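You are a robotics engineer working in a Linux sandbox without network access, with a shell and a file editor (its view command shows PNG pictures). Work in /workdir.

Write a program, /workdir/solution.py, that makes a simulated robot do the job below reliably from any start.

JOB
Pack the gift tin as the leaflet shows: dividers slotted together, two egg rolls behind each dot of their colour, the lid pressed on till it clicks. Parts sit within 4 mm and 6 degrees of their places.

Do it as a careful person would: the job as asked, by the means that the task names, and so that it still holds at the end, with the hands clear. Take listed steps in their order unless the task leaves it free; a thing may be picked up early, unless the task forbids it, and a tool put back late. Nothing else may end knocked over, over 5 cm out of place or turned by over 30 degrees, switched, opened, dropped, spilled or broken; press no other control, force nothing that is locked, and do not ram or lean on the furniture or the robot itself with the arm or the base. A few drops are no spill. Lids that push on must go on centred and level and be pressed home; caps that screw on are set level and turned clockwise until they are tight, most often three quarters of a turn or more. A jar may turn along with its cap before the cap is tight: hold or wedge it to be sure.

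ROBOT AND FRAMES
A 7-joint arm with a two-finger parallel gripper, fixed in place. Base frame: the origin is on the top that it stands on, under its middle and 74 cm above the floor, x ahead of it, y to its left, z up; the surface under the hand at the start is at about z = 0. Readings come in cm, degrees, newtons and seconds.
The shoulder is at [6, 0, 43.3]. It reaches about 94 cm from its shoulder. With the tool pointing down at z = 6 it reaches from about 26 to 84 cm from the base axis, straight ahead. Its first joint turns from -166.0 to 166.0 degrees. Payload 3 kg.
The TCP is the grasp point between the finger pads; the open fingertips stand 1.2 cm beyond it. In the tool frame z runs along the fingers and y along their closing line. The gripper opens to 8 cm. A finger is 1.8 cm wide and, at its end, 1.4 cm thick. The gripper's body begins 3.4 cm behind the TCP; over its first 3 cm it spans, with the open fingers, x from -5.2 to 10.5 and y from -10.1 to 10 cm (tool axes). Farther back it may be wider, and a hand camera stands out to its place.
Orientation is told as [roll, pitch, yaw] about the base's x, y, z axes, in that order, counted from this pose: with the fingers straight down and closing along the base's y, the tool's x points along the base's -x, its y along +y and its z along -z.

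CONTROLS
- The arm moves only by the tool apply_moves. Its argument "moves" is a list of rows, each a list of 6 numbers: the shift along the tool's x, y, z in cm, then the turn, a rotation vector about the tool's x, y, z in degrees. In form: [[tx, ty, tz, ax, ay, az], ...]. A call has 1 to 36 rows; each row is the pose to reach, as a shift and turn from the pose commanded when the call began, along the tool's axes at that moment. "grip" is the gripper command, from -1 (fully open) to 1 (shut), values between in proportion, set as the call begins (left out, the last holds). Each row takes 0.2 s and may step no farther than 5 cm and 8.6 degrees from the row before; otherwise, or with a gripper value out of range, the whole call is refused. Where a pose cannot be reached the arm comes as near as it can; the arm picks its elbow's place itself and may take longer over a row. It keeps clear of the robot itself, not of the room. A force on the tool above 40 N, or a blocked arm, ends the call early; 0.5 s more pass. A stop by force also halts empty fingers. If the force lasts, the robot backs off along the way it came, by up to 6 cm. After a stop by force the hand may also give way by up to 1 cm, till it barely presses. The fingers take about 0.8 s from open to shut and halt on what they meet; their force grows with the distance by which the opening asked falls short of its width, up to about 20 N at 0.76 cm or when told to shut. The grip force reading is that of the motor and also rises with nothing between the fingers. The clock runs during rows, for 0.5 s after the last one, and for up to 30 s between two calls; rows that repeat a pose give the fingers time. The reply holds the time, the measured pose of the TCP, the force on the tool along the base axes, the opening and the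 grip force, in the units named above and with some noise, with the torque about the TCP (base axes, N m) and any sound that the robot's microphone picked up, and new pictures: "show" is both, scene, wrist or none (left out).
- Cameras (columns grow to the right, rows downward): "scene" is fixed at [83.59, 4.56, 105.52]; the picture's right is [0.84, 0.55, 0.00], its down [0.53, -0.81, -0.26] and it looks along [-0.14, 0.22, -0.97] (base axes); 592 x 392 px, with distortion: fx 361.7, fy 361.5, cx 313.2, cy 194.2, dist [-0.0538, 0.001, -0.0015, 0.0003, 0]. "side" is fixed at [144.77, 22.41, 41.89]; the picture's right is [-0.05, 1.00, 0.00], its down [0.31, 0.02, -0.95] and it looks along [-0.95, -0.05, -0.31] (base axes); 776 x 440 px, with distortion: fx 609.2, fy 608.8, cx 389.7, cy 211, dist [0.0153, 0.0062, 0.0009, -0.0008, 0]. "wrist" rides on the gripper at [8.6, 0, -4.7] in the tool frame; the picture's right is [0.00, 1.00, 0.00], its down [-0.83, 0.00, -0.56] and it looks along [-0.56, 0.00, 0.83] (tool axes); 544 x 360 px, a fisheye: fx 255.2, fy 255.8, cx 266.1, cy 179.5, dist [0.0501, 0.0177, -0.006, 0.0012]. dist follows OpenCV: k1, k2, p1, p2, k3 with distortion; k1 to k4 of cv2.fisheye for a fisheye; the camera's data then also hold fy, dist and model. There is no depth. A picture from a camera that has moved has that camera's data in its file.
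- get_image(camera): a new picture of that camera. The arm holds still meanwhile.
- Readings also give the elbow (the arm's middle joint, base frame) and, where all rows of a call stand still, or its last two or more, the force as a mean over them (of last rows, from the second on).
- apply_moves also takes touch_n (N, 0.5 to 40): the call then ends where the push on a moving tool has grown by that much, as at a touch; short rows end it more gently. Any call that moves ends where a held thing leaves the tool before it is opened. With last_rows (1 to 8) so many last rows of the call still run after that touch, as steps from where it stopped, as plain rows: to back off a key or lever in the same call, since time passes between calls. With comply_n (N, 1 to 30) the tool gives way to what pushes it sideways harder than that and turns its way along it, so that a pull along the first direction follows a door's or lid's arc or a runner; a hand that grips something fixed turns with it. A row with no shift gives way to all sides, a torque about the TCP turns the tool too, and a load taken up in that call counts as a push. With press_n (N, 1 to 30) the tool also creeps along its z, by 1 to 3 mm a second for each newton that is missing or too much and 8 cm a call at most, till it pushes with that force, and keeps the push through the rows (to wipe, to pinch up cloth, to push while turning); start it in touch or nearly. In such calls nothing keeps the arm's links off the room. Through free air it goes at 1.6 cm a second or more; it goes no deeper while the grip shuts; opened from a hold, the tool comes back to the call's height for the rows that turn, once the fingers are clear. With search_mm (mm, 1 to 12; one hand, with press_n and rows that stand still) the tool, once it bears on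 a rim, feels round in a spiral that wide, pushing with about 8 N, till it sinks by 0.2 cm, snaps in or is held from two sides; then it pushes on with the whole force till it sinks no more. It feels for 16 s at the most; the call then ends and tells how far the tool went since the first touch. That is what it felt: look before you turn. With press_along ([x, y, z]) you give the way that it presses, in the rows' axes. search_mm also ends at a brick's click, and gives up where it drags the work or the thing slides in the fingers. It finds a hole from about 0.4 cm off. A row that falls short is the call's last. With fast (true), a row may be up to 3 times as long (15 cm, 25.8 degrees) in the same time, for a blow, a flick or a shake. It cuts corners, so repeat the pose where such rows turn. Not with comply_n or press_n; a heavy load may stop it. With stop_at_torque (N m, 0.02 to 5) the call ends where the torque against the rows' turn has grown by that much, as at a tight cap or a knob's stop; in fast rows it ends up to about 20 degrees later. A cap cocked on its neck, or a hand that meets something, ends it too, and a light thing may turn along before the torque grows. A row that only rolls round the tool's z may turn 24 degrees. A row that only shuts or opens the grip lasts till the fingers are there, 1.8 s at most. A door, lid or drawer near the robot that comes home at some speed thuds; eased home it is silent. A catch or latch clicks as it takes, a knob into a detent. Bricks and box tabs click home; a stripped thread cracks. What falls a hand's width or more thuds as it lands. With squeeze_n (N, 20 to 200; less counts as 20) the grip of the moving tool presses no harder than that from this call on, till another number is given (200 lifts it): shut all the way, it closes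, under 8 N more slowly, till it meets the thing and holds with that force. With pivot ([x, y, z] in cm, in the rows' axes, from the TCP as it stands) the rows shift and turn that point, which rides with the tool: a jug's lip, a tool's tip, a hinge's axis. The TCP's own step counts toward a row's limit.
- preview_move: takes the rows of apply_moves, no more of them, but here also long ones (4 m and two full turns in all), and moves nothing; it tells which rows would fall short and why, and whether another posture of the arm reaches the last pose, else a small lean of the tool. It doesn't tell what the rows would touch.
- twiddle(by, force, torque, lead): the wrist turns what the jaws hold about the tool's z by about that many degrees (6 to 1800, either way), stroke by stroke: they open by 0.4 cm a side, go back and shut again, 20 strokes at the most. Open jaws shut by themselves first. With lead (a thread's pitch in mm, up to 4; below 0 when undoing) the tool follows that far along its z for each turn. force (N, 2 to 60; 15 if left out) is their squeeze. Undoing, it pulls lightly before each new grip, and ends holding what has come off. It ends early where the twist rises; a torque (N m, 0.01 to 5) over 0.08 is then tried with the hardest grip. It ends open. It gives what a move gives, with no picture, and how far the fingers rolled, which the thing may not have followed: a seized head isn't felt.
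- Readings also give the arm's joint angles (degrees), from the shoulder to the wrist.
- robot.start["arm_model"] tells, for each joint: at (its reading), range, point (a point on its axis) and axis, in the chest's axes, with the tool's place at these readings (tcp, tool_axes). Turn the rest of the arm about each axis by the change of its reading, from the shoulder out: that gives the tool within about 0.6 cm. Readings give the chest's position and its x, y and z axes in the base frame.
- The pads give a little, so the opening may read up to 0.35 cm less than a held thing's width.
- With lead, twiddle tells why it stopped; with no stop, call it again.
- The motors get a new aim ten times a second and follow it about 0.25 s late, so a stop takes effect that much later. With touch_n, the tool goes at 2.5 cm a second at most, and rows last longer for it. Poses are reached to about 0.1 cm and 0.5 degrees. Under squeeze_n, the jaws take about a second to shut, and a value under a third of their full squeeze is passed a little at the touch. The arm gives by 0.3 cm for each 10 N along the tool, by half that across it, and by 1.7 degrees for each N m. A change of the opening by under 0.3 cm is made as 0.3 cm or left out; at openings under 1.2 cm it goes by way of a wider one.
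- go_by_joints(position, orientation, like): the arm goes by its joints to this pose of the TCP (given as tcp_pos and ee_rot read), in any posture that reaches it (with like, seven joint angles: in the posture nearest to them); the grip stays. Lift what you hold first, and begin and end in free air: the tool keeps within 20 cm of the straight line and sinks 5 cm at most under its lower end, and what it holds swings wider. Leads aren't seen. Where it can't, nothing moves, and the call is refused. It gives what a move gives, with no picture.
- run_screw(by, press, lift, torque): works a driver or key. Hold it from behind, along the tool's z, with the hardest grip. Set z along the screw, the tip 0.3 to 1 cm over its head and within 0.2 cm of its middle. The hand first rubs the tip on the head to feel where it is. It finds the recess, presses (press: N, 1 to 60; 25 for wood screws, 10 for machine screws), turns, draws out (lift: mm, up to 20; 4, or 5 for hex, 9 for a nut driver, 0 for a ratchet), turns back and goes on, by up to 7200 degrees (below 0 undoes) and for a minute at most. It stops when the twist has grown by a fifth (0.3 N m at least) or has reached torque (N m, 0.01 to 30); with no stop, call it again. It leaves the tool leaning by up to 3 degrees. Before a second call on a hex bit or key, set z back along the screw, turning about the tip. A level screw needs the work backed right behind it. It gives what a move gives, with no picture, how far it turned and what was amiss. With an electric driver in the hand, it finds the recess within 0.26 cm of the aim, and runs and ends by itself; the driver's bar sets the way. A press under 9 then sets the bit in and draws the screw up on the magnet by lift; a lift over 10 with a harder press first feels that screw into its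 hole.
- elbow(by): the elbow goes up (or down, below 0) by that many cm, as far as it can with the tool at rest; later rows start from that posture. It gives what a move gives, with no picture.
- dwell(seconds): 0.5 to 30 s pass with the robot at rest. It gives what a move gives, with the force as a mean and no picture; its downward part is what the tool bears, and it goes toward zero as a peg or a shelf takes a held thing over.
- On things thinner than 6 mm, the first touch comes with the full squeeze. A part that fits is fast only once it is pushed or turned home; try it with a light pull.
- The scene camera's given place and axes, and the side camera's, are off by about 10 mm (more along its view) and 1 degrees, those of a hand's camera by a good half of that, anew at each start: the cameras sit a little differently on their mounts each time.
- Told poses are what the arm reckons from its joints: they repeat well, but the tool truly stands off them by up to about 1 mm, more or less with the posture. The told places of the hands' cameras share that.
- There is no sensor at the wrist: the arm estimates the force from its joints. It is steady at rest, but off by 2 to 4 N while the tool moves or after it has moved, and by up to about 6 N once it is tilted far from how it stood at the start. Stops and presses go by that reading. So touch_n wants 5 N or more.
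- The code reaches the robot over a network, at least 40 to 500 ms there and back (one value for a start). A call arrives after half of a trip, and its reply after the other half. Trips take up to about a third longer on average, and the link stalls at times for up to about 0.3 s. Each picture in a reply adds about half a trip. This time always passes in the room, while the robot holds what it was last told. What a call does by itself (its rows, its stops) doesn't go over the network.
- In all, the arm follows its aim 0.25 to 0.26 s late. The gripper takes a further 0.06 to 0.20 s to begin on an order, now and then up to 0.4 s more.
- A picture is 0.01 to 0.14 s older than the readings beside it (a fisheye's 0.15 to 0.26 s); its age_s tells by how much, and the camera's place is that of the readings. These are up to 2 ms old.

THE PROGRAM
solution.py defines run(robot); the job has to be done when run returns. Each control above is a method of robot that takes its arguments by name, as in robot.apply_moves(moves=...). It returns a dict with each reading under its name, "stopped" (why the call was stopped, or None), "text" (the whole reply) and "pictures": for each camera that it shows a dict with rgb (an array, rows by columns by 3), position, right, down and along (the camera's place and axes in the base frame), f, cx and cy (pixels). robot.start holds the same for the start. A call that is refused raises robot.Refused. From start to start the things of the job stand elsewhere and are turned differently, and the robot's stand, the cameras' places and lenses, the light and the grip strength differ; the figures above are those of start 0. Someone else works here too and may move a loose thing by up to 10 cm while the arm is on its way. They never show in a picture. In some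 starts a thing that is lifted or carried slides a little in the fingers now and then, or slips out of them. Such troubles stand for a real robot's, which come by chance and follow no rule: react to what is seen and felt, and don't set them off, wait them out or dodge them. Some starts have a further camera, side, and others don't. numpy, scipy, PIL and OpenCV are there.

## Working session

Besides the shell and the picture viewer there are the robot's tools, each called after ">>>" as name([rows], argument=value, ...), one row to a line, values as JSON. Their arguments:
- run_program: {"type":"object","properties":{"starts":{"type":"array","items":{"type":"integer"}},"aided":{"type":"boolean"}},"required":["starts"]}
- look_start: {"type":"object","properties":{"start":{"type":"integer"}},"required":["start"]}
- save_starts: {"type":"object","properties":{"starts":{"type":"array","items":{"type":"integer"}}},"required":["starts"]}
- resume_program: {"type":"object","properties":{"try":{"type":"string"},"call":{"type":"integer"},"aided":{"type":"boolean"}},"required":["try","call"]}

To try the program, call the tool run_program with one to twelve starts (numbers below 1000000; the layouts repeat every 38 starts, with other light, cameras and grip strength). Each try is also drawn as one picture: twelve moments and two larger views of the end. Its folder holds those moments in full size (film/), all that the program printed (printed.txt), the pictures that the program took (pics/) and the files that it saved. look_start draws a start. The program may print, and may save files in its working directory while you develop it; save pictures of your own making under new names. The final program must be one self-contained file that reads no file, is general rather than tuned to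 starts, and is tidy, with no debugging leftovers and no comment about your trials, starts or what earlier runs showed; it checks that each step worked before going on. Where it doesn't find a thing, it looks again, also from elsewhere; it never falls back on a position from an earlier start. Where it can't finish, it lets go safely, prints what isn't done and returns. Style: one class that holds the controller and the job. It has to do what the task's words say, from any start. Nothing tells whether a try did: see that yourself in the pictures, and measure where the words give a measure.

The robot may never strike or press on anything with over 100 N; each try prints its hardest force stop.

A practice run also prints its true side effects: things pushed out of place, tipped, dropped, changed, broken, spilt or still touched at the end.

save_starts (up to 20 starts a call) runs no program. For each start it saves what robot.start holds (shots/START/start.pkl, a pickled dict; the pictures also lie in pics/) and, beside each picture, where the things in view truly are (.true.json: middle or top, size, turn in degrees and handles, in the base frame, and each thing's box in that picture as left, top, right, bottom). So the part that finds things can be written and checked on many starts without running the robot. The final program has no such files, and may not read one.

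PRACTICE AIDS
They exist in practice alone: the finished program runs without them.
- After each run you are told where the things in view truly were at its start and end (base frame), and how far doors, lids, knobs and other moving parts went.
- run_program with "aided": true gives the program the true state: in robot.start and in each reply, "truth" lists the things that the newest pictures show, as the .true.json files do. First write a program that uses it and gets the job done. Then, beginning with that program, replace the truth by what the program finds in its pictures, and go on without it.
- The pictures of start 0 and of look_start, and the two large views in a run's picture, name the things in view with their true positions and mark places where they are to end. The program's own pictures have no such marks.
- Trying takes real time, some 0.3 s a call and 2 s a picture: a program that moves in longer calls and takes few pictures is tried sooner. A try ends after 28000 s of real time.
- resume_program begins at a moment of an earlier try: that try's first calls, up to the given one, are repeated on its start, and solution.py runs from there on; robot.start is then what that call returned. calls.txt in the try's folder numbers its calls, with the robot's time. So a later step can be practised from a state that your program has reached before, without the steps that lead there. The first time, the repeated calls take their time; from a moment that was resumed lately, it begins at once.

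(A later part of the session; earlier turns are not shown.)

```bash
cd /workdir; wc -l dev/p*.py dev/dbg.py; cat dev/p3_job.py
```

```text
  379 dev/p1_vision.py
  114 dev/p2_arm.py
  730 dev/p3_job.py
   97 dev/dbg.py
 1320 total
# ---------------------------------------------------------------- the job

# Jaw openings: on the way to a part, and to let go of it.
JAWS = {"long": (1.8, 1.3), "short": (1.8, 1.3), "roll": (3.4, 3.0), "lid": (8, 8)}
# How far a thing on the table may be expected to stand off: shifts along its axes, then turns about them.
ON_TABLE = (0.8, 0.8, 0.08, 0.15, 0.15, 3)
CARRY_HEIGHT = 12.5
NAMES = {"long": "long divider", "short": "short divider", "roll": "roll", "lid": "lid"}


class GiftTinJob:
    """Finds the things, moves the arm and packs the tin. A step that cannot go on raises RuntimeError."""

    def __init__(self, robot):
        self.robot, self.state = robot, robot.start
        self.lens = np.eye(4)    # the hand camera's true place, from its told one
        self.tie = np.eye(4)     # the tool's pose as the hand camera reckons it, from its told one
        self.opening = self.state["grip_width"]
        self.places = {}         # tin, rack, block, lid, leaflet
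        self.known = set()       # the things that have been seen from near by
        self.ruled_out = []      # spots that only looked like a thing from afar
        self.dots = []
        self.parts = [dict(kind="short" if k else "long", flavour=None, on="rack", at=slot)
                      for k, slot in enumerate(RACK_SLOTS)]
        self.parts += [dict(kind="roll", flavour=None, on="block", at=hole) for hole in HOLES]
        self.parts += [dict(kind="lid", flavour=None, on="lid", at=np.eye(4))]

    # ------------------------------------------------------------ what is where

    def where(self, part):
        return (self.hand() if part["on"] == "hand" else self.places[part["on"]]) @ part["at"]

    def parts_on(self, name, but=None):
        return [part for part in self.parts if part["on"] == name and part is not but]

    def model(self, name, but=None):
        """A thing's solids in its own frame, with the parts that it holds."""
        solids = {"tin": tin_model, "rack": rack_model, "block": block_model, "leaflet": leaflet_model,
                  "lid": list, "hand": lambda: finger_model(self.state["grip_width"])}[name]()
        if name == "tin":
            solids += dots_model(self.dots)
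        for part in self.parts_on(name, but):
            solids += placed(part["at"], part_model(part["kind"], part["flavour"]))
        return solids

    def obstacles(self, but=None):
        shapes = {"tin": [(10.3, 4.2, (0, 4)), (6.8, 2.75, (0, RIM)), (200, (36, 60), (0, 150))],
                  "rack": [(8, (-3.5, 10.4), (0, 3.4))], "block": [(12, 5.3, (0, 4))], "lid": [],
                  "leaflet": [(21, (14, 17), (0, 25))]}
        found = [obstacle(T, *shape) for name, T in self.places.items() if name != but for shape in shapes[name]]
        if "leaflet" in self.places:
            found.append(obstacle(self.places["leaflet"] @ LEAFLET_FACE, 21, (0, 30.4), (-3, 0)))
        else:
            found.append(obstacle(pose(), 200, 200, (0, 24)))
        for part in self.parts:
            if part["on"] in self.places and part["on"] != but:
                (x, y), r = HALF[part["kind"]], 0.5 * (part["kind"] == "roll")
                found.append(obstacle(self.where(part), x - r, y - r, (r, HEIGHT[part["kind"]] - r), r))
        return found

    # ------------------------------------------------------------ moving

    def joints(self):
        return np.array(self.state["joint angles"], float)

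    def told_hand(self):
        T = pose(self.state["tcp_pos"])
        T[:3, :3] = Rotation.from_euler("xyz", self.state["ee_rot"], degrees=True).as_matrix()
        return T @ pose(turn=(0, 180, 0))

    def hand(self):
        return self.tie @ self.told_hand()

    def rows(self, goal, step=3.0, lead=(0, 0, 0)):
        """Rows that bring the tool's point lead to where it lies at goal; tiny turns are left out."""
        hand = self.hand()
        turn = six(inv(hand) @ goal)[3:]
        turn *= norm(turn) > 0.45
        shift = (carry(goal, lead) - carry(hand @ pose(turn=turn), lead)) @ hand[:3, :3]
        n = int(np.clip(np.ceil(max(norm(shift) / step, norm(turn) / 7)), 1, 35))
        return [(np.r_[shift, turn] * min(k + 1, n) / n).tolist() for k in range(n + 1)]

    def let_slip(self):
        """Whether the last call was cut short for a held thing's leaving; a light grip often only seems to."""
        return "left the tool" in (self.state["stopped"] or "")

    def move(self, goal, step=3.0, lead=(0, 0, 0), **options):
        """Goes straight to goal; tells whether nothing stopped the arm."""
        for _ in range(5):
            self.state = self.robot.apply_moves(moves=self.rows(goal, step, lead), **options)
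            if not self.let_slip():
                break
        return not self.state["stopped"]

    def settle(self, goal, lead=(0, 0, 0), within=0.05):
        """Goes to goal and corrects until the point lead is there."""
        for k in range(4):
            if not self.move(goal, 0.6 if k else 2.0, lead):
                return False
            if norm((carry(goal, lead) - carry(self.hand(), lead))[:2]) < within:
                break
        return norm(carry(goal, lead) - carry(self.hand(), lead)) < 0.3

    def in_reach(self, *goals):
        """Whether the arm, from its present posture, can follow straight lines through these poses."""
        rows = [self.rows(goal)[-1] for goal in goals]
        return "would fall short" not in self.robot.preview_move(moves=rows)

    def rest(self, **options):
        self.state = self.robot.apply_moves(moves=[[0] * 6], **options)
        return self.state

    def jaws(self, opening):
        if opening != self.opening:
            self.rest(grip=1 - opening / 4)
            self.opening = opening

    def squeeze(self):
        """The grip force; a small one is read several times over."""
        force = self.state["gripper_force"]
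        return force if force > 1.0 else np.mean([force] + [self.rest()["gripper_force"] for _ in range(3)])

    def grip(self, kind):
        """Shuts on a part. The jaws would crush a roll if asked for a millimetre under its width, so they
        stop short of it and are then asked for a small change, which they make as their least step."""
        if kind != "roll":
            self.rest(grip=1, squeeze_n=200 if kind in ("long", "short") else 20)
            self.opening = self.rest()["grip_width"]
            return
        short_of = 2.155
        for _ in range(4):
            self.jaws(short_of)
            width = self.state["grip_width"]
            self.jaws(width - 0.19)
            if self.squeeze() > 0.55:
                return
            if self.state["grip_width"] < width - 0.2:
                short_of = width - 0.1
            self.jaws(2.7)

    def holding(self, kind):
        least, most = {"lid": (5.3, 6.2), "roll": (1.5, 2.05)}.get(kind, (0.06, 0.45))
        return least < self.state["grip_width"] < most and self.squeeze() > 0.3

    def stances(self, low, high):
        """Costs and joint angles of unlike postures at pose high from which the arm gets down to low."""
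        a, b = postures(low), postures(high)
        if len(a) == 0 or len(b) == 0:
            return []
        change = np.abs(b[:, None] - a).max(2)
        cost = (strain(a) + (change / 50) ** 2).min(1) + strain(b) + np.abs(b - self.joints()).max(1) / 150
        obstacles = self.obstacles()
        cost[np.minimum(arm_gaps(b, obstacles), arm_gaps(a, obstacles)[change.argmin(1)]) < 1.0] = np.inf
        found = []
        while len(found) < 3 and np.isfinite(cost.min()):
            k = cost.argmin()
            found.append((cost[k] + len(found), b[k]))
            cost[np.abs(b - b[k]).max(1) < 30] = np.inf
        return found

    def route(self, goal):
        """Postures that lead to the posture goal, with ample room if that can be had; None if none do."""
        obstacles = self.obstacles()
        balls = [HAND_BALLS, finger_balls(self.opening)]
        for part in self.parts_on("hand"):
            balls.append(np.c_[carry(part["at"], part_balls(part["kind"])[:, :3]), part_balls(part["kind"])[:, 3]])

        def gap(q):
            return np.minimum(hand_gaps(links(q)[2], np.vstack(balls), obstacles), arm_gaps(q, obstacles))

        def detours(q):
            T = links(q)[2][0]
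            outward = unit((T[:3, 3] - SHOULDER) * (1, 1, 0))
            found = [(0, [])]
            for up, out in ((5, 0), (5, 8), (12, 0), (12, -10), (12, 14), (22, 8), (26, -5)):
                near = postures(pose(outward * out + (0, 0, up)) @ T)
                if len(near):
                    found.append((np.hypot(up, out) + 4, [near[norm(near - q, axis=1).argmin()]]))
            return found

        start = self.joints()
        ends = gap([start, goal])
        pairs = sorted(itertools.product(detours(start), detours(goal)), key=lambda p: p[0][0] + p[1][0])
        aside = np.linspace(start, goal, 600) + np.random.default_rng(0).normal(0, 12, (600, 7))
        upright = links(aside)[2][:, 2, 2] < links([start, goal])[2][:, 2, 2].max() + 0.12
        aside = aside[upright & (strain(aside) < strain([start, goal]).max() + 1) & (gap(aside) > 6)]
        best = (0.0, None)
        for via in [first + last for (_, first), (_, last) in pairs] + [[q] for q in aside[:120]]:
            stops = [start, *via, goal]
            path = np.vstack([between(a, b) for a, b in zip(stops, stops[1:])])
            points = links(path)[2][:, :3, 3]
            gone = np.r_[0, np.cumsum(norm(np.diff(points, axis=0), axis=1))]
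            least, ample = [np.minimum(most, np.minimum(ends[0] + gone * slope, ends[1] + (gone[-1] - gone) * slope) - 0.6)
                            for most, slope in ((2.0, 0.06), (5.5, 0.2))]
            room = gap(path)
            if (room > ample).all():
                return stops[1:]
            if (room > least).all() and 10 + (room - ample).min() > best[0]:
                best = (10 + (room - ample).min(), stops[1:])
        return best[1]

    def swing(self, goal):
        """Goes by the joints to the posture goal, in pieces short enough for the robot to accept."""
        share = 1.0
        for _ in range(24):
            path = between(self.joints(), self.joints() + share * (goal - self.joints()))
            tools = links(path)[2]
            points = tools[:, :3, 3]
            bulge = norm(points - np.linspace(points[0], points[-1], len(points)), axis=1).max()
            if bulge > 14 or points[:, 2].min() < min(points[0, 2], points[-1, 2]) - 3.5:
                share /= 2
                continue
            turn = Rotation.from_matrix((tools[-1] @ pose(turn=(0, 180, 0)))[:3, :3]).as_euler("xyz", degrees=True)
            try:
                self.state = self.robot.go_by_joints(position=points[-1].tolist(), orientation=turn.tolist(),
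                                                     like=path[-1].tolist())
            except self.robot.Refused:
                if np.abs(path[-1] - path[0]).max() > 20:
                    share /= 2
                    continue
                if share < 1 or not self.in_reach(tools[-1]):
                    return False
                self.move(tools[-1])
            if self.let_slip():
                continue
            if self.state["stopped"] or norm(self.state["tcp_pos"] - points[-1]) > 1.0:
                return False
            if share == 1:
                return True
            share = min(2 * share, 1.0)
        return False

    def travel(self, goal):
        stops = self.route(goal)
        return stops is not None and all(self.swing(q) for q in stops)

    # ------------------------------------------------------------ looking

    def view(self, picture):
        told = frame(picture["right"], picture["down"], picture["along"], picture["position"])
        return dict(picture, rgb=np.asarray(picture["rgb"], np.float32), told=told, camera=told, hidden=[])

    def look(self):
        """A picture from the hand camera, taken at rest."""
        view = self.view(self.rest(show="wrist")["pictures"]["wrist"])
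        self.tie = view["told"] @ inv(MOUNT) @ inv(self.told_hand())
        return dict(view, camera=view["told"] @ self.lens, hidden=placed(self.hand(), self.model("hand")))

    def look_at(self, point, yaws, distance, tilts=(0, 12, 25), aside=0.0):
        """A picture of a point from the handiest of these directions; None if there is none."""
        back = -carry(MOUNT, (aside, 0, distance))
        tools = [downward(point, yaw, tilt) @ pose(back) for yaw in yaws for tilt in tilts]
        room = hand_gaps(tools, np.vstack([HAND_BALLS, finger_balls(self.opening)]), self.obstacles())
        ways = [way for T, gap in zip(tools, room) if gap > 3 for way in self.stances(T, T)]
        for cost, q in sorted(ways, key=lambda way: way[0])[:4]:
            if self.travel(q):
                return self.look()
        return None

    def spot(self, view):
        """Notes the rough places of the things that are still missing and that this picture shows."""
        eye = view["camera"][:3, 3]
        span = max(0.13 * eye[2], 8)
        ticks = np.arange(-40, 111, 2 * span), np.arange(-110, 111, 2 * span)
        spots = [p for p in itertools.product(*ticks) if norm(p) < 100 + span and norm(p - eye[:2]) < 1.3 * eye[2]]
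        for name, least, z, turn in (("block", 0.68, 4, 180), ("rack", 0.76, 3, 360), ("tin", 0.55, 4, 180),
                                     ("leaflet", 0.56, 8, 360), ("lid", 0.55, 4, 180)):
            if name in self.places or {"leaflet": "tin", "lid": "leaflet"}.get(name, name) not in [*self.places, name]:
                continue
            if name == "leaflet":
                sides = [self.places["tin"] @ flat(0, 0, a) @ flat(x, 21, 0) for a in (0, 180) for x in (-11, 11)]
                tiles = [(T[:2, 3], heading(T) + np.arange(-24, 25, 8)) for T in sides]
                found = scan(view, self.model(name), tiles, 12, 1.0, z)
            else:
                found = scan(view, self.model(name), [(p, np.arange(0, turn, 15)) for p in spots], span, 0.5, z)
            for likeness, T in found:
                taken = [P for other, P in self.places.items() if other != "leaflet"]
                taken += [P for other, P in self.ruled_out if other == name]
                printed = name == "lid" and np.isfinite(cast(
                    placed(self.places["leaflet"], leaflet_model()), eye, unit(carry(T, [(0, 0, z)]) - eye))[1][0])
                if likeness > least and not printed and all(norm((P - T)[:2, 3]) > 7 for P in taken):
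                    self.places[name] = T
                    break

    def survey(self):
        """Looks from one high pose after another until every thing has a place."""
        for azimuth in (None, 20, 75, -35, 50, -10, 105, -70):
            if len(self.places) == 5:
                return
< truncated lines 296-455 >
...r over its seat a part is let go, so that the fingertips keep above what is in the tin."""
        if kind in ("long", "lid"):
            return 0.0
        dip = 1.2 * abs(grasp[2, 2]) + 0.9 * abs(grasp[2, 0])
        return HEIGHT[kind] + 0.25 + dip - grasp[2, 3]

    def ways(self, lows, lifts, costs, fingers):
        """Of these tool poses, those that can be reached from above: index and posture over it, best first."""
        obstacles = self.obstacles()
        found = []
        for k, (low, lift) in enumerate(zip(lows, lifts)):
            column = [raised(low, z) for z in np.linspace(0, lift, 4)]
            gap = hand_gaps(column, HAND_BALLS, obstacles).min()
            if gap > 0.2 and (fingers is None or hand_gaps(column, finger_balls(fingers), obstacles).min() > 0.1):
                a, b = postures(low), postures(column[-1])
                if len(a) and len(b):
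                    extra = costs[k] + 4 * max(1.2 - gap, 0)
                    found.append((extra + strain(a).min() + (strain(b) + np.abs(b - self.joints()).max(1) / 150).min(),
                                  k, column[-1]))
        spare = []
        for _, k, high in sorted(found, key=lambda way: way[0]):
            stances = [(k, q) for _, q in self.stances(lows[k], high)]
            yield from stances[:1]
            spare += stances[1:]
        yield from spare

    def ways_in(self, kind, grasp, seat):
        """Ways to bring a part, held by this grasp, to its seat: its pose there and the posture over it."""
        seats, lift = self.seat_options(kind, seat), self.release_lift(kind, grasp)
        lows = [raised(self.places["tin"] @ S @ grasp, lift) for S in seats]
        for k, q in self.ways(lows, [CARRY_HEIGHT - seat[2, 3] - lift] * len(lows), [0] * len(lows), None):
            yield seats[k], q

    def take(self, part, seat):
        """Takes a part from its place and lifts it; it stays noted there if it has moved or is missed."""
        kind, name = part["kind"], part["on"]
        costs, grasps = zip(*self.grasps(kind))
        source, lift = self.where(part), CARRY_HEIGHT - 1.0 - part["at"][2, 3]
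        self.jaws(JAWS[kind][0])
        ways = self.ways([source @ G for G in grasps], [lift] * len(grasps), costs, self.opening)
        for k, q in itertools.islice(((k, q) for k, q in ways if next(self.ways_in(kind, grasps[k], seat), None)), 16):
            grasp = grasps[k]
            if self.travel(q) and self.in_reach(source @ grasp, raised(source @ grasp, lift)):
                break
        else:
            raise RuntimeError(f"there is no way to reach a {NAMES[kind]}")
        if not self.still_there(name, self.look()):
            return
        goal = self.where(part) @ grasp
        if not (self.settle(raised(goal, HEIGHT[kind] - grasp[2, 3] + 2.2), within=0.1)
                and self.move(goal, 0.5, touch_n=8) and self.settle(goal)):
            self.move(raised(self.hand(), lift))
            return
        at = inv(self.hand()) @ self.where(part)
        if kind == "roll":
            at = at @ flat(0, 0, heading(inv(self.where(part)) @ self.hand() @ pose(turn=(0, 180, 0))))
        across = np.array((0, np.sign(at[1, 1]), 0))
        part.update(home=(name, part["at"]), taken=(q, goal))
        self.grip(kind)
        part.update(on="hand", at=frame(np.cross(across, at[:3, 2]), across, at[:3, 2] * (1, 0, 1), at[:3, 3] * (1, 0, 1)))
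        top = raised(self.hand(), lift)
        if not (self.holding(kind) and self.move(raised(self.hand(), 3.5), 0.5) and self.move(top, 1.5)
                and self.holding(kind)):
            self.jaws(JAWS[kind][0])
            part["on"] = None
            self.move(top)

    def in_hand(self, part, view):
        """Measures how a divider or the lid sits in the fingers."""
        pads = pose(inv(part["at"])[:3, 3])
        solids = placed(inv(pads), part_model(part["kind"]))
        others = placed(self.hand(), self.model("hand", part)) + placed(self.places["tin"], self.model("tin"))
        doubt, reaches = (((0.5, 0.2, 0.6, 1.0, 6, 1.0), (6, 3, 1.5)) if part["kind"] == "lid"
                          else ((0.02, 0.2, 0.02, 1.0, 0.2, 1.0), (3, 1.5)))
        T, share = fit(view, solids, self.where(part) @ pads, doubt, reaches, others)
        if share > 0.35:
            part["at"] = inv(self.hand()) @ T @ inv(pads)

    def lower(self, part, S):
        """Lowers the held part into the seat S; tells whether it went in."""
        kind = part["kind"]
        grasp, foot = inv(part["at"]), part["at"][:3, 3]
        goal = self.places["tin"] @ S @ grasp
        mouth = {"long": RIM, "lid": RIM}.get(kind, 9.2) - S[2, 3]
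        last = self.release_lift(kind, grasp)
        if not self.settle(raised(goal, 11.0 - S[2, 3]), foot):
            return False
        for height in (mouth + 0.4, mouth - 1.0, (mouth - 1.0 + last) / 2, last):
            if not self.move(raised(goal, height), 0.4, foot, touch_n=7):
                depth = mouth - (self.where(part) - self.places["tin"] @ S)[2, 3]
                return self.holding(kind) and depth > {"lid": 0.5, "long": 3.0}.get(kind, 2.5)
        return self.holding(kind)

    def put(self, part, seat):
        """Carries the held part to the tin, lowers it into its seat and lets go."""
        kind = part["kind"]
        for S, q in itertools.islice(self.ways_in(kind, inv(part["at"]), seat), 8):
            low = raised(self.places["tin"] @ S @ inv(part["at"]), self.release_lift(kind, inv(part["at"])))
            if self.travel(q) and self.in_reach(low) or not self.holding(kind):
                break
        else:
            raise RuntimeError(f"there is no way to bring a {NAMES[kind]} to the tin")
        above = self.hand()
        for aside in (0, 0, 0.5, -0.5, 1.0, -1.0):
            if not self.holding(kind):
                break
            view = self.look()
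            if not self.still_there("tin", view):
                return
            if kind != "roll":
                self.in_hand(part, view)
            if self.lower(part, S @ flat(aside * (0.4 if kind == "roll" else 1), 0, 0)):
                self.jaws(JAWS[kind][1])
                part.update(on="tin", at=S)
                self.move(raised(self.hand(), (above - self.hand())[2, 3]), 2.0)
                return
            self.move(raised(self.hand(), (above - self.hand())[2, 3]), 1.0)
        if self.holding(kind):
            raise RuntimeError(f"a {NAMES[kind]} does not go into its place")
        part["on"] = None

    def shows(self, view, part):
        """Whether a picture shows a part at its noted place; a roll is a ring of its colour round a dark hole."""
        T, name = self.where(part), part["on"]
        if part["kind"] != "roll":
            others = view["hidden"] + placed(self.places[name], self.model(name, part))
            return fit(view, part_model(part["kind"]), T, (0.05, 0.05, 0.3, 1, 1, 1), (4, 2), others)[1] > 0.28
        middles = np.array([(x, y, HEIGHT["roll"]) for x, y in itertools.product(np.linspace(-0.5, 0.5, 11), repeat=2)])
        ring, hole = [tones(sample(view, carry(T, middles[:, None] + r * CIRCLE))) for r in (0.7, 0.22)]
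        contrast = np.percentile(ring[..., 0], 20, axis=1) - np.percentile(hole[..., 0], 70, axis=1)
        misfit = norm(np.median(ring, 1) - tones(part["colour"]), axis=1)
        return bool(((contrast > 0.3) & (misfit < 0.35)).any())

    def find(self, part):
        """Whether a part is at its noted place, as seen from up to two sides."""
        for sides in ((45, 225), (135, 315)):
            point = carry(self.where(part), (0, 0, HEIGHT[part["kind"]] - 1))
            yaws = heading(self.where(part)) + np.add.outer(sides, (-20, 0, 20)).ravel()
            view = self.look_at(point, yaws, 20) or self.look()
            self.track(part["on"], view)
            if self.shows(view, part):
                return True
        return False

    def press(self, part, force):
        """Presses on the top of a part in the tin with the shut fingertips; tells whether it is right down."""
        self.jaws(0)
        point = carry(self.where(part), (0, 0, HEIGHT[part["kind"]] + 1.2))
        lows = [downward(point, heading(self.places["tin"]) + yaw, tilt) for tilt in (0, 8) for yaw in range(0, 360, 45)]
        for k, q in itertools.islice(self.ways(lows, [6] * 16, [0] * 8 + [3] * 8, None), 8):
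            if self.travel(q) and self.in_reach(lows[k]):
                if not self.still_there("tin", self.look()):
                    return False
                self.settle(raised(lows[k], 4), within=0.1)
                self.move(raised(lows[k], -1.2), 0.25, touch_n=force)
                height = (self.hand() - lows[k])[2, 3]
                self.move(raised(lows[k], 6), 2.0)
                return abs(height) < 0.3
        raise RuntimeError("there is no way to press on the tin")

    def seated(self, part):
        """Whether a part that was let go sits in its seat: a roll is looked at, the others are pressed home."""
        if part["kind"] != "roll":
            return any(self.press(part, force) for force in ((32, 38) if part["kind"] == "lid" else (8, 14)))
        if not (self.shows(self.look(), part) or self.find(part)):
            part["on"] = None
        return part["on"] is not None

    def recover(self, part, seat):
        """Finds a part that has left the fingers: where it was taken from, or in its seat."""
        self.jaws(JAWS[part["kind"]][0])
        for part["on"], part["at"] in (part["home"], ("tin", seat)):
            if self.find(part):
                return
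        part["on"] = None
        raise RuntimeError(f"a {NAMES[part['kind']]} was lost")

    def pack(self, part, seat):
        """Brings a part into its seat, going on from wherever a mishap leaves it."""
        for _ in range(16):
            if part["on"] is None:
                self.recover(part, seat)
            elif part["on"] == "hand":
                self.put(part, seat)
            elif part["on"] != "tin":
                self.take(part, seat)
            elif self.seated(part):
                part["done"] = True
                return
        raise RuntimeError(f"a {NAMES[part['kind']]} could not be seated")

    def rack_shift(self, part):
        """The slide of the rack, by under 4.3 cm and clear of all else, that eases the reach to a part most."""
        rack, others = self.places["rack"], STAND[1:] + self.obstacles(but="rack")
        outline = np.array([(x, y, 2) for x in np.linspace(-8, 8, 17) for y in np.linspace(-3.5, 10.4, 15)])

        def slide(by):
            return RACK_SLOTS[0] @ flat(*by) @ inv(RACK_SLOTS[0])

        def remoteness(by):
            line = carry(rack @ slide(by) @ part["at"], [(-15, 0, 0), (0, 0, 0), (15, 0, 0)])
            far = norm((line - SHOULDER)[:, :2], axis=1)
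            return far[1] + far.max()

        def room(by):
            return gaps(np.c_[carry(rack @ slide(by), outline), np.zeros(len(outline))], others)

        least = min(room((0, 0, 0)) - 0.1, 1.5)
        slides = [np.array(by) for by in itertools.product(np.arange(-6, 6.1, 0.5), np.arange(-4, 4.1, 0.5), range(-22, 23, 11))
                  if norm(carry(slide(by) - np.eye(4), [(0, 0, 0), (0, 3.5, 0)]), axis=1).max() < 4.3]
        return next(slide(by) for by in sorted(slides, key=remoteness, reverse=True)
                    if all(room(by * share) > least for share in np.linspace(1, 0.15, 7)))

    def draw_out_rack(self, part):
        """Slides the rack a little by its empty holder, so that a divider close by the robot comes into reach."""
        rack, shift, others = self.places["rack"], self.rack_shift(part), self.obstacles(but="rack")
        costs, grasps = zip(*[(tilt / 15, RACK_SLOTS[0] @ downward((x, 0, 1.7), yaw, tilt))
                              for x in (-4, -2, 0, 2, 4) for yaw in (0, 180) for tilt in (0, 10, 20, 30)])
        self.jaws(3.6)
        for k, q in itertools.islice(self.ways([rack @ G for G in grasps], [9] * len(grasps), costs, None), 12):
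            end = rack @ shift @ grasps[k]
            if (hand_gaps([end], HAND_BALLS, others)[0] > 1 and self.travel(q)
                    and self.in_reach(rack @ grasps[k], end, raised(end, 9))):
                break
        else:
            return
        if self.still_there("rack", self.look()):
            rack, grasp = self.places["rack"], grasps[k]
            if self.settle(raised(rack @ grasp, 3), within=0.1) and self.move(rack @ grasp, 0.5, touch_n=8):
                self.grip("rack")
                self.move(raised(rack @ shift @ grasp, 0.05), 0.4, touch_n=12)
                self.places["rack"] = self.hand() @ inv(grasp)
                self.jaws(3.6)
            self.move(raised(self.hand(), 9))
            self.inspect("rack")

    def work(self):
        views = self.calibrate()
        self.read_dots(views)
        self.track_leaflet(views)
        self.inspect("rack")
        long, *shorts = self.parts_on("rack")
        self.pack(long, flat(0, 0, 0, FLOOR))
        shorts.sort(key=lambda part: -norm((self.where(part)[:3, 3] - SHOULDER)[:2]))
        for k, part in enumerate(shorts):
            if k == 2 and norm((self.where(shorts[3])[:3, 3] - SHOULDER)[:2]) < 21.5:
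                self.draw_out_rack(shorts[3])
            self.pack(part, flat((k - 1.5) * PITCH, 0, 90, FLOOR))
        self.read_rolls()
        for flavour in FLAVOURS:
            x = (self.dots.index(flavour) - 2) * 2.63
            for y, part in zip((1.3, -1.3), [p for p in self.parts_on("block") if p["flavour"] == flavour]):
                self.pack(part, flat(x, y, 0, FLOOR))
        view = self.inspect("lid")
        self.track_leaflet([view])
        lid = self.places["lid"]
        band = np.array([(x, y, HEIGHT["lid"]) for x in np.linspace(-4.8, 4.8, 40) for y in np.linspace(0.2, 1.3, 6)])
        bright = [np.nanmean(sample(view, carry(lid @ flat(0, 0, a), band[None]))) for a in (0, 180)]
        self.places["lid"] = lid @ flat(0, 0, 180 * int(np.argmax(bright)))
        self.pack(self.parts[-1], flat(0, 0, 0, 6.2))

    def let_go(self):
        """Sets a part that is still held back where it was taken, or else down where the hand is."""
        for part in self.parts_on("hand"):
            posture, low = part["taken"]
            if not (self.travel(posture) and self.settle(raised(low, (self.hand() - low)[2, 3]))):
                low = raised(self.hand(), -self.where(part)[2, 3])
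            self.move(low, 0.5, touch_n=6)
            self.jaws(JAWS[part["kind"]][0])

    def run(self):
        try:
            self.work()
        except (RuntimeError, self.robot.Refused) as trouble:
            self.let_go()
            left = [f"{part['flavour'] or ''} {NAMES[part['kind']]}".strip() for part in self.parts if "done" not in part]
            print(f"Not done, as {trouble}. Still to be packed: {', '.join(left)}.")
        self.move(raised(self.hand(), 8))


def run(robot):
    GiftTinJob(robot).run()
```

```bash
cd /workdir; ls runs | tail -12; for s in 30 16; do echo == $s; grep -E "grip|taken|Not done|RECOVER|TAKE" runs/026_start$s/log.txt | cut -c1-200 | tail -40; done
```

```text
023_start16
023_start21
023_start29
023_start3
024_start29
025_start29
026_start11
026_start16
026_start27
026_start30
026_start31
026_start5
== 30
[#211 t340] taken hand w 1.91 0.6 tilt -0 [-0.01  0.    7.02] [22. 49. -5. 81.  5. 50. 49.]
[#229 t363] TAKE roll plain [68.18 20.93  0.78]
[#241 t379] grip 2.12/0.0 1.87/1.0 1.84/1.0 1.84/1.1 1.84/1.2
[#243 t383] taken hand w 1.84 1.5 tilt 0 [0.04 0.   7.04] [ 18.  38.   1. 103.  -1.  40. -37.]
[#262 t405] TAKE roll cocoa [67.29 27.92  0.76]
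[#274 t421] grip 2.16/0.1 1.87/0.7 1.87/0.6 1.87/0.8 1.87/0.2
[#282 t430] taken hand w 1.87 1.2 tilt -0 [0.01 0.   7.01] [ 23.  40.   2.  98.  -2.  42. -46.]
[#300 t453] TAKE roll cocoa [79.69 13.27  0.73]
[#331 t485] grip 2.20/0.1 2.20/0.0 2.20/0.1 2.20/0.2 2.20/0.1 2.66/0.0 2.20/0.0 2.20/0.0 2.20/0.0 2.20/0.1 2.20/0.0 2.66/0.0 2.20/0.0 2.20/0.0 2.20/0.1 2.20/0.0 2.20/0.2 2.66/0.0 2.20/0.0 2.20/0.1 2.2
[#333 t488] taken None w 3.38 0.0 tilt -0 [0.01 0.   6.93] [ 10.  53.   1.  73.  -1.  53. -46.]
[#333 t488] RECOVER roll
[#335 t490] TAKE roll cocoa [79.69 13.32  0.81]
[#365 t520] grip 2.20/0.1 2.20/0.1 2.20/0.1 2.20/0.1 2.20/0.0 2.66/0.1 2.20/0.1 2.20/0.1 2.20/0.1 2.20/0.1 2.20/0.0 2.66/0.0 2.20/0.0 2.20/0.0 2.20/0.1 2.20/0.0 2.20/0.0 2.66/0.1 2.20/0.2 2.20/0.1 2.2
[#367 t523] taken None w 3.38 0.0 tilt -0 [-0.02  0.    6.95] [ 11.  54.  -1.  73.   1.  53. -32.]
[#367 t523] RECOVER roll
[#369 t525] TAKE roll cocoa [79.69 13.3   0.82]
[#399 t556] grip 2.20/0.1 2.20/0.1 2.20/0.1 2.20/0.1 2.20/0.2 2.66/0.2 2.20/0.0 2.20/0.1 2.20/0.1 2.20/0.1 2.20/0.1 2.66/0.1 2.20/0.0 2.20/0.1 2.20/0.1 2.20/0.2 2.20/0.0 2.66/0.0 2.20/0.0 2.20/0.0 2.2
[#401 t558] taken None w 3.38 0.2 tilt 0 [0.02 0.   7.03] [ 10.  53.  -0.  73.   0.  54. -31.]
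[#401 t558] RECOVER roll
[#403 t560] TAKE roll cocoa [79.7  13.31  0.82]
[#433 t590] grip 2.20/0.0 2.20/0.1 2.20/0.0 2.20/0.1 2.20/0.1 2.66/0.0 2.20/0.1 2.20/0.1 2.20/0.1 2.20/0.0 2.20/0.1 2.66/0.0 2.20/0.1 2.20/0.0 2.20/0.0 2.20/0.0 2.20/0.0 2.66/0.1 2.20/0.0 2.20/0.0 2.2
[#435 t593] taken None w 3.38 0.1 tilt 0 [-0.02  0.    6.97] [ 10.  54.   0.  73.  -0.  53. -31.]
[#435 t593] RECOVER roll
[#437 t595] TAKE roll cocoa [79.69 13.31  0.8 ]
[#467 t626] grip 2.20/0.2 2.20/0.0 2.20/0.1 2.20/0.1 2.20/0.1 2.66/0.0 2.20/0.0 2.20/0.1 2.20/0.1 2.20/0.0 2.20/0.1 2.66/0.0 2.20/0.2 2.20/0.0 2.20/0.2 2.20/0.0 2.20/0.1 2.66/0.0 2.20/0.1 2.20/0.0 2.2
[#469 t628] taken None w 3.38 0.1 tilt 0 [-0.01  0.    6.97] [ 11.  53.  -1.  73.   1.  54. -32.]
[#469 t628] RECOVER roll
[#471 t630] TAKE roll cocoa [79.68 13.3   0.78]
[#502 t661] grip 2.20/0.0 2.20/0.1 2.20/0.0 2.20/0.0 2.20/0.0 2.66/0.1 2.20/0.0 2.20/0.1 2.20/0.1 2.20/0.0 2.20/0.0 2.66/0.0 2.20/0.1 2.20/0.0 2.20/0.0 2.20/0.0 2.20/0.0 2.66/0.0 2.20/0.1 2.20/0.0 2.2
[#504 t664] taken None w 3.38 0.0 tilt 0 [-0.02  0.    6.95] [ 10.  54.   0.  73.  -0.  53. -31.]
[#504 t664] RECOVER roll
[#506 t666] TAKE roll cocoa [79.66 13.3   0.81]
[#539 t700] grip 2.20/0.1 2.20/0.1 2.20/0.1 2.20/0.0 2.20/0.0 2.66/0.0 2.20/0.2 2.20/0.1 2.20/0.1 2.20/0.0 2.20/0.0 2.66/0.1 2.20/0.1 2.20/0.1 2.20/0.1 2.20/0.0 2.20/0.1 2.66/0.0 2.20/0.1 2.20/0.1 2.2
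[#541 t702] taken None w 3.38 0.0 tilt 0 [-0.03  0.    7.04] [ 10.  53.   1.  73.  -1.  53. -31.]
[#541 t702] RECOVER roll
[#543 t704] TAKE roll cocoa [79.69 13.3   0.81]
[#573 t734] grip 2.20/0.1 2.20/0.2 2.20/0.1 2.20/0.0 2.20/0.0 2.66/0.0 2.20/0.1 2.20/0.1 2.20/0.1 2.20/0.0 2.20/0.1 2.66/0.1 2.20/0.0 2.20/0.0 2.20/0.2 2.20/0.0 2.20/0.1 2.66/0.1 2.20/0.1 2.20/0.1 2.2
[#575 t737] taken None w 3.38 0.1 tilt 0 [0.05 0.   7.02] [ 10.  54.  -0.  73.   0.  54. -32.]
[#575 t737] RECOVER roll
Not done, as a roll could not be seated. Still to be packed: strawberry roll, green tea roll, black sesame roll, cocoa roll, black sesame roll, strawberry roll, green tea roll, lid.
== 16
[#114 t195] TAKE short None [17.65 56.59  1.28]
[#125 t212] taken hand w 0.18 21.1 tilt 0 [-0.02 -0.    6.15] [  75.   28.    3.  121.   -3.   31. -102.]
[#146 t242] TAKE short None [17.84 52.38  1.24]
[#157 t258] taken hand w 0.18 21.3 tilt -0 [-0.02 -0.    6.22] [  75.   24.    2.  130.   -2.   27. -104.]
[#180 t297] TAKE roll plain [33.18  8.03  0.84]
[#189 t311] grip 2.18/0.1 1.92/1.5
[#194 t318] taken hand w 1.92 0.6 tilt 22 [0.02 0.   7.  ] [ 68.  -1. -50. 163. -12.  40.  -8.]
[#212 t341] TAKE roll plain [29.96 14.32  0.89]
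[#243 t374] grip 2.15/0.1 2.15/0.1 2.15/0.0 2.15/0.0 2.15/0.1 2.74/0.0 2.15/0.0 2.15/0.2 2.15/0.1 2.15/0.1 2.15/0.1 2.74/0.0 2.15/0.0 2.15/0.0 2.15/0.2 2.15/0.0 2.15/0.2 2.74/0.0 2.15/0.1 2.15/0.1 2.1
[#245 t377] taken None w 3.44 0.1 tilt 22 [-0.03  0.    8.  ] [ 32.  -3.  -3. 163.   4.  42.   4.]
[#245 t377] RECOVER roll
[#247 t380] TAKE roll plain [29.95 14.39  0.87]
[#277 t413] grip 2.15/0.0 2.15/0.0 2.15/0.1 2.15/0.0 2.15/0.0 2.74/0.0 2.15/0.0 2.15/0.0 2.15/0.2 2.15/0.0 2.15/0.2 2.74/0.0 2.15/0.1 2.15/0.1 2.15/0.1 2.15/0.1 2.15/0.1 2.74/0.0 2.15/0.0 2.15/0.2 2.1
[#279 t416] taken None w 3.44 0.0 tilt 22 [-0.02  0.    7.93] [ 43.  -3. -12. 163.  -4.  42.  -2.]
[#279 t416] RECOVER roll
[#281 t418] TAKE roll plain [29.96 14.37  0.86]
[#311 t450] grip 2.15/0.0 2.15/0.1 2.15/0.0 2.15/0.1 2.15/0.1 2.74/0.1 2.15/0.0 2.15/0.0 2.15/0.0 2.15/0.0 2.15/0.1 2.74/0.1 2.15/0.1 2.15/0.1 2.15/0.1 2.15/0.0 2.15/0.1 2.74/0.0 2.15/0.1 2.15/0.1 2.1
[#313 t453] taken None w 3.44 0.1 tilt 22 [-0.    0.    7.97] [ 43.  -3. -12. 163.  -4.  42.  -2.]
[#313 t453] RECOVER roll
[#315 t456] TAKE roll plain [29.96 14.36  0.87]
[#345 t487] grip 2.15/0.0 2.15/0.0 2.15/0.1 2.15/0.1 2.15/0.0 2.74/0.1 2.15/0.0 2.15/0.1 2.15/0.1 2.15/0.1 2.15/0.0 2.74/0.1 2.15/0.2 2.15/0.0 2.15/0.1 2.15/0.2 2.15/0.0 2.74/0.1 2.15/0.1 2.15/0.1 2.1
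[#347 t490] taken None w 3.44 0.1 tilt 22 [-0.04  0.    7.99] [ 43.  -3. -12. 163.  -4.  42.  -2.]
[#347 t490] RECOVER roll
[#349 t493] TAKE roll plain [29.95 14.39  0.86]
[#379 t525] grip 2.15/0.1 2.15/0.1 2.15/0.1 2.15/0.1 2.15/0.0 2.74/0.1 2.15/0.1 2.15/0.0 2.15/0.0 2.15/0.1 2.15/0.0 2.74/0.1 2.15/0.1 2.15/0.0 2.15/0.0 2.15/0.1 2.15/0.0 2.74/0.0 2.15/0.1 2.15/0.0 2.1
[#381 t528] taken None w 3.44 0.1 tilt 22 [0.04 0.   8.11] [ 43.  -3. -12. 163.  -4.  42.  -2.]
[#381 t528] RECOVER roll
[#383 t531] TAKE roll plain [29.96 14.4   0.85]
[#413 t563] grip 2.15/0.0 2.15/0.0 2.15/0.1 2.15/0.0 2.15/0.1 2.74/0.1 2.15/0.0 2.15/0.1 2.15/0.1 2.15/0.0 2.15/0.0 2.74/0.0 2.15/0.0 2.15/0.0 2.15/0.1 2.15/0.0 2.15/0.0 2.74/0.1 2.15/0.1 2.15/0.1 2.1
[#415 t566] taken None w 3.44 0.2 tilt 22 [-0.    0.    7.98] [ 44.  -3. -12. 163.  -4.  42.  -2.]
[#415 t566] RECOVER roll
[#417 t568] TAKE roll plain [29.96 14.36  0.86]
[#447 t601] grip 2.15/0.1 2.15/0.0 2.15/0.1 2.15/0.1 2.15/0.1 2.74/0.1 2.15/0.0 2.15/0.0 2.15/0.1 2.15/0.1 2.15/0.0 2.74/0.1 2.15/0.1 2.15/0.0 2.15/0.1 2.15/0.1 2.15/0.1 2.74/0.1 2.15/0.1 2.15/0.0 2.1
[#449 t604] taken None w 3.44 0.1 tilt 22 [-0.03  0.    8.  ] [ 43.  -3. -12. 163.  -4.  42.  -2.]
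[#449 t604] RECOVER roll
[#451 t606] TAKE roll plain [29.97 14.38  0.87]
[#482 t639] grip 2.15/0.1 2.15/0.0 2.15/0.1 2.15/0.0 2.15/0.0 2.74/0.0 2.15/0.1 2.15/0.1 2.15/0.1 2.15/0.1 2.15/0.0 2.74/0.0 2.15/0.1 2.15/0.1 2.15/0.1 2.15/0.1 2.15/0.1 2.74/0.0 2.15/0.1 2.15/0.0 2.1
[#484 t642] taken None w 3.44 0.1 tilt 22 [-0.02  0.    8.07] [ 50.  -3. -19. 163.  -5.  42.  -2.]
[#484 t642] RECOVER roll
Not done, as a roll could not be seated. Still to be packed: strawberry roll, green tea roll, black sesame roll, cocoa roll, cocoa roll, black sesame roll, strawberry roll, plain roll, green tea roll,
```

```bash
cd /workdir; sed -n 294,457p dev/p3_job.py
```

```text
                    continue
            self.spot(self.view(self.robot.get_image(camera="scene")["pictures"]["scene"]))
            if azimuth is not None:
                self.spot(view)
        if len(self.places) < 5:
            raise RuntimeError("not found: " + ", ".join({"tin", "rack", "block", "lid", "leaflet"} - set(self.places)))

    def track(self, name, view, anew=False):
        """Measures a thing's pose in a hand camera's picture; tells whether it was found near its place."""
        solids, old = self.model(name), self.places[name]
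        T, share = (old, 0.0) if anew else fit(view, solids, old, ON_TABLE, others=view["hidden"])
        if share < 0.55:
            yaws = heading(old) + np.arange(0, 360 if name == "rack" else 180, 10) - 90
            _, rough = search(view, solids, old[:2, 3], 12, yaws)
            _, rough = search(view, solids, rough[:2, 3], 1.5, heading(rough) + np.arange(-6, 7, 3), 0.4)
            moved, better = fit(view, solids, rough, ON_TABLE, others=view["hidden"])
            if better > share + 0.06:
                T, share = moved, better
        if share < 0.38:
            return False
        self.places[name] = T if name == "tin" else flat(T[0, 3], T[1, 3], heading(T), T[2, 3])
        return True

    def inspect(self, name, yaws=range(0, 360, 30)):
        """Finds a thing from near by, from several sides if need be; gives the picture."""
        for _ in range(4):
            self.survey()
            point = carry(self.places[name], (0, 3.5 * (name == "rack"), 4))
            for distance in (27, 34):
                view = self.look_at(point, yaws, distance, (-10, 0, 12, 25))
                if view and self.track(name, view, anew=True):
                    self.known.add(name)
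                    return view
                yaws = heading(self.hand()) + np.array([-90, -60, 60, 90])
            if name not in self.known:
                self.ruled_out.append((name, self.places.pop(name)))
                yaws = range(0, 360, 30)
        raise RuntimeError(f"the {name} was not found")

    def still_there(self, name, view):
        """Whether a thing is where the arm was sent to it; if not, its new place is found."""
        old = self.places[name]
        if not self.track(name, view):
            self.inspect(name)
            return False
        change = six(inv(old) @ self.places[name])
        return norm(change[:2]) < 1.0 and abs(change[5]) < 5

    def calibrate(self):
        """Looks at the tin from all round; from that, finds it and how the hand camera sits on its mount."""
        for _ in range(3):
            self.survey()
            views, matches, tin = [], [], self.places["tin"]
            for yaw, tilt, aside in ((0, 25, 5), (90, 0, -5), (135, 15, 6), (180, 25, -5), (270, 0, 5), (315, 15, -6)):
                view = self.look_at(carry(tin, (0, 0, 5)), heading(tin) + yaw + np.array([-15, 0, 15]), 24, [tilt], aside)
                if view is None:
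                    continue
                likeness, T = search(view, tin_model(), tin[:2, 3], 6, heading(tin) + np.arange(-12, 13, 3), 0.4)
                T, share = fit(view, tin_model(), T, (1, 1, 1, 1, 1, 3), (7, 4, 2), view["hidden"])
                if likeness > 0.55 and share > 0.45:
                    tin = flat(T[0, 3], T[1, 3], heading(T))
                    views.append(view)
                    matches.append(match_edges(view, tin_model(), T, 2, view["hidden"]))
                elif not views:
                    break
            if len(views) >= 4:
                break
            self.ruled_out.append(("tin", self.places.pop("tin")))
            self.places.pop("leaflet")
        else:
            raise RuntimeError("the tin was not found")

        def tin_poses(x):
            return [pose(slack) @ tin @ flat(*x[6:9]) for slack in x[9:].reshape(-1, 3)]

        x, doubt = np.zeros(9 + 3 * len(views)), np.r_[[1.5] * 6, 2, 2, 3, [0.03] * 3 * len(views)]
        for scale in (30, 4, 1, 0.8):
            x = solve(lambda v: np.concatenate([misses(view, match, T, view["told"] @ pose(v[:3], v[3:6]))
                                                for view, match, T in zip(views, matches, tin_poses(v))]),
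                      np.concatenate([match[3] for match in matches]), doubt, x, scale)
            self.lens = pose(x[:3], x[3:6])
            views = [dict(view, camera=view["told"] @ self.lens) for view in views]
            if scale == 1:
                matches = [match_edges(view, tin_model(), T, 1.5, view["hidden"]) for view, T in zip(views, tin_poses(x))]
        self.places["tin"] = tin @ flat(*x[6:9])
        self.known.add("tin")
        return views

    def read_dots(self, views):
        """Finds the tin's front and the flavour of each dot on it."""
        readings = []
        for view, turn in itertools.product(views, (0, 180)):
            T = self.places["tin"] @ flat(0, 0, turn)
            if unit(carry(inv(T), view["camera"][:3, 3]) - DOTS[2])[1] < -0.25:
                patch = [(u, 0, v) for u in (-0.3, 0, 0.3) for v in (-0.3, 0, 0.3)]
                colours = np.median(sample(view, carry(T, DOTS[:, None] + patch)), 1)
                if np.isfinite(colours).all():
                    readings.append((*name_flavours(colours), T))
        if not readings or min(r[1] for r in readings) > 0.3:
            raise RuntimeError("the dots on the tin could not be read")
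        self.dots, _, self.places["tin"] = min(readings, key=lambda r: r[1])

    def ring_colours(self, view, rolls):
        """The colours of these rolls' top rings; NaN for those that are mostly hidden."""
        ring = 0.72 * CIRCLE + (0, 0, HEIGHT["roll"])
        points, eye = np.array([carry(self.where(roll), ring) for roll in rolls]), view["camera"][:3, 3]
        colours = sample(view, points)
        hidden = np.isfinite(cast(view["hidden"], eye, unit(points - eye).reshape(-1, 3))[1]).reshape(len(rolls), -1)
        clear = ~hidden & np.isfinite(colours[..., 0])
        return np.array([np.percentile(c[k], 65, axis=0) if k.mean() > 0.9 else UNKNOWN for c, k in zip(colours, clear)])

    def read_rolls(self):
        """Tells the flavour of each roll in the block, from as many sides as that takes."""
        rolls, seen = self.parts_on("block"), []
        for turn in (0, 60, -60, 120, 180):
            yaws = heading(self.hand()) + turn + np.arange(-20, 21, 20) if seen else range(0, 360, 30)
            seen.append(self.ring_colours(self.inspect("block", yaws), rolls))
            if np.isfinite(seen).any(0).all():
                flavours, misfit = name_flavours(np.nanmedian(seen, 0))
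                if misfit < 0.3 + 0.02 * len(seen):
                    for roll, flavour, colour in zip(rolls, flavours, np.nanmedian(seen, 0)):
                        roll.update(flavour=flavour, colour=colour)
                    return
        raise RuntimeError("the rolls' flavours could not be told")

    def track_leaflet(self, views):
        for view in views:
            T = self.places["leaflet"]
            likeness, T = search(view, leaflet_model(), T[:2, 3], 10, heading(T) + np.arange(-20, 21, 4), 0.8, 6)
            T, share = fit(view, leaflet_model(), T, (1, 1, 0.05, 0.1, 0.1, 3), (8, 4, 3), view["hidden"])
            if likeness > 0.5:
                self.places["leaflet"] = T
                return

    # ------------------------------------------------------------ taking and setting parts

    def grasps(self, kind):
        """Pairs of a cost and a tool pose in the part's frame; deep grasps are the safer ones."""
        if kind == "roll":
            return [(abs(tilt) / 15 + z - 7, downward((0, 0, z), yaw, tilt))
                    for yaw in range(0, 360, 15) for tilt in (0, 12, 22, 30, 38, 46) for z in (7.0, 8.0)[:1 + (tilt > 0)]]
        if kind == "lid":
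            return [(abs(tilt) / 8 + abs(x) / 2 + abs(z - 2.9) + abs(roll) / 2, downward((x, 0, z), yaw, tilt, roll))
                    for yaw in (0, 180) for tilt in (0, 12) for x in (-3.5, -2, 0, 2, 3.5) for z in (2.9, 3.6)
                    for roll in (-14, -7, 0, 7, 14)]
        tilts = (0, 10, 18) if kind == "long" else (-20, -10, 0, 12, 22, 30, 36, 42, 48, 55, 65)
        return [(abs(tilt) / 25 + 1.5 * (z - 6.2) + 1.5 * abs(x), downward((x, 0, z), yaw, tilt)) for yaw in (0, 180)
                for tilt in tilts for z in (6.2, 7.1, 7.7) for x in ((0,) if kind == "long" else (-1.6, 0, 1.6))]

    def seat_options(self, kind, seat):
        """The ways in which a part may stand in its seat."""
        turns = {"roll": range(0, 360, 15), "lid": (0,)}.get(kind, (0, 180))
        return [seat @ flat(0, 0, turn) for turn in turns]

    def release_lift(self, kind, grasp):
        """How far over its seat a part is let go, so that the fingertips keep above what is in the tin."""
        if kind in ("long", "lid"):
            return 0.0
        dip = 1.2 * abs(grasp[2, 2]) + 0.9 * abs(grasp[2, 0])
        return HEIGHT[kind] + 0.25 + dip - grasp[2, 3]

    def ways(self, lows, lifts, costs, fingers):
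        """Of these tool poses, those that can be reached from above: index and posture over it, best first."""
        obstacles = self.obstacles()
```

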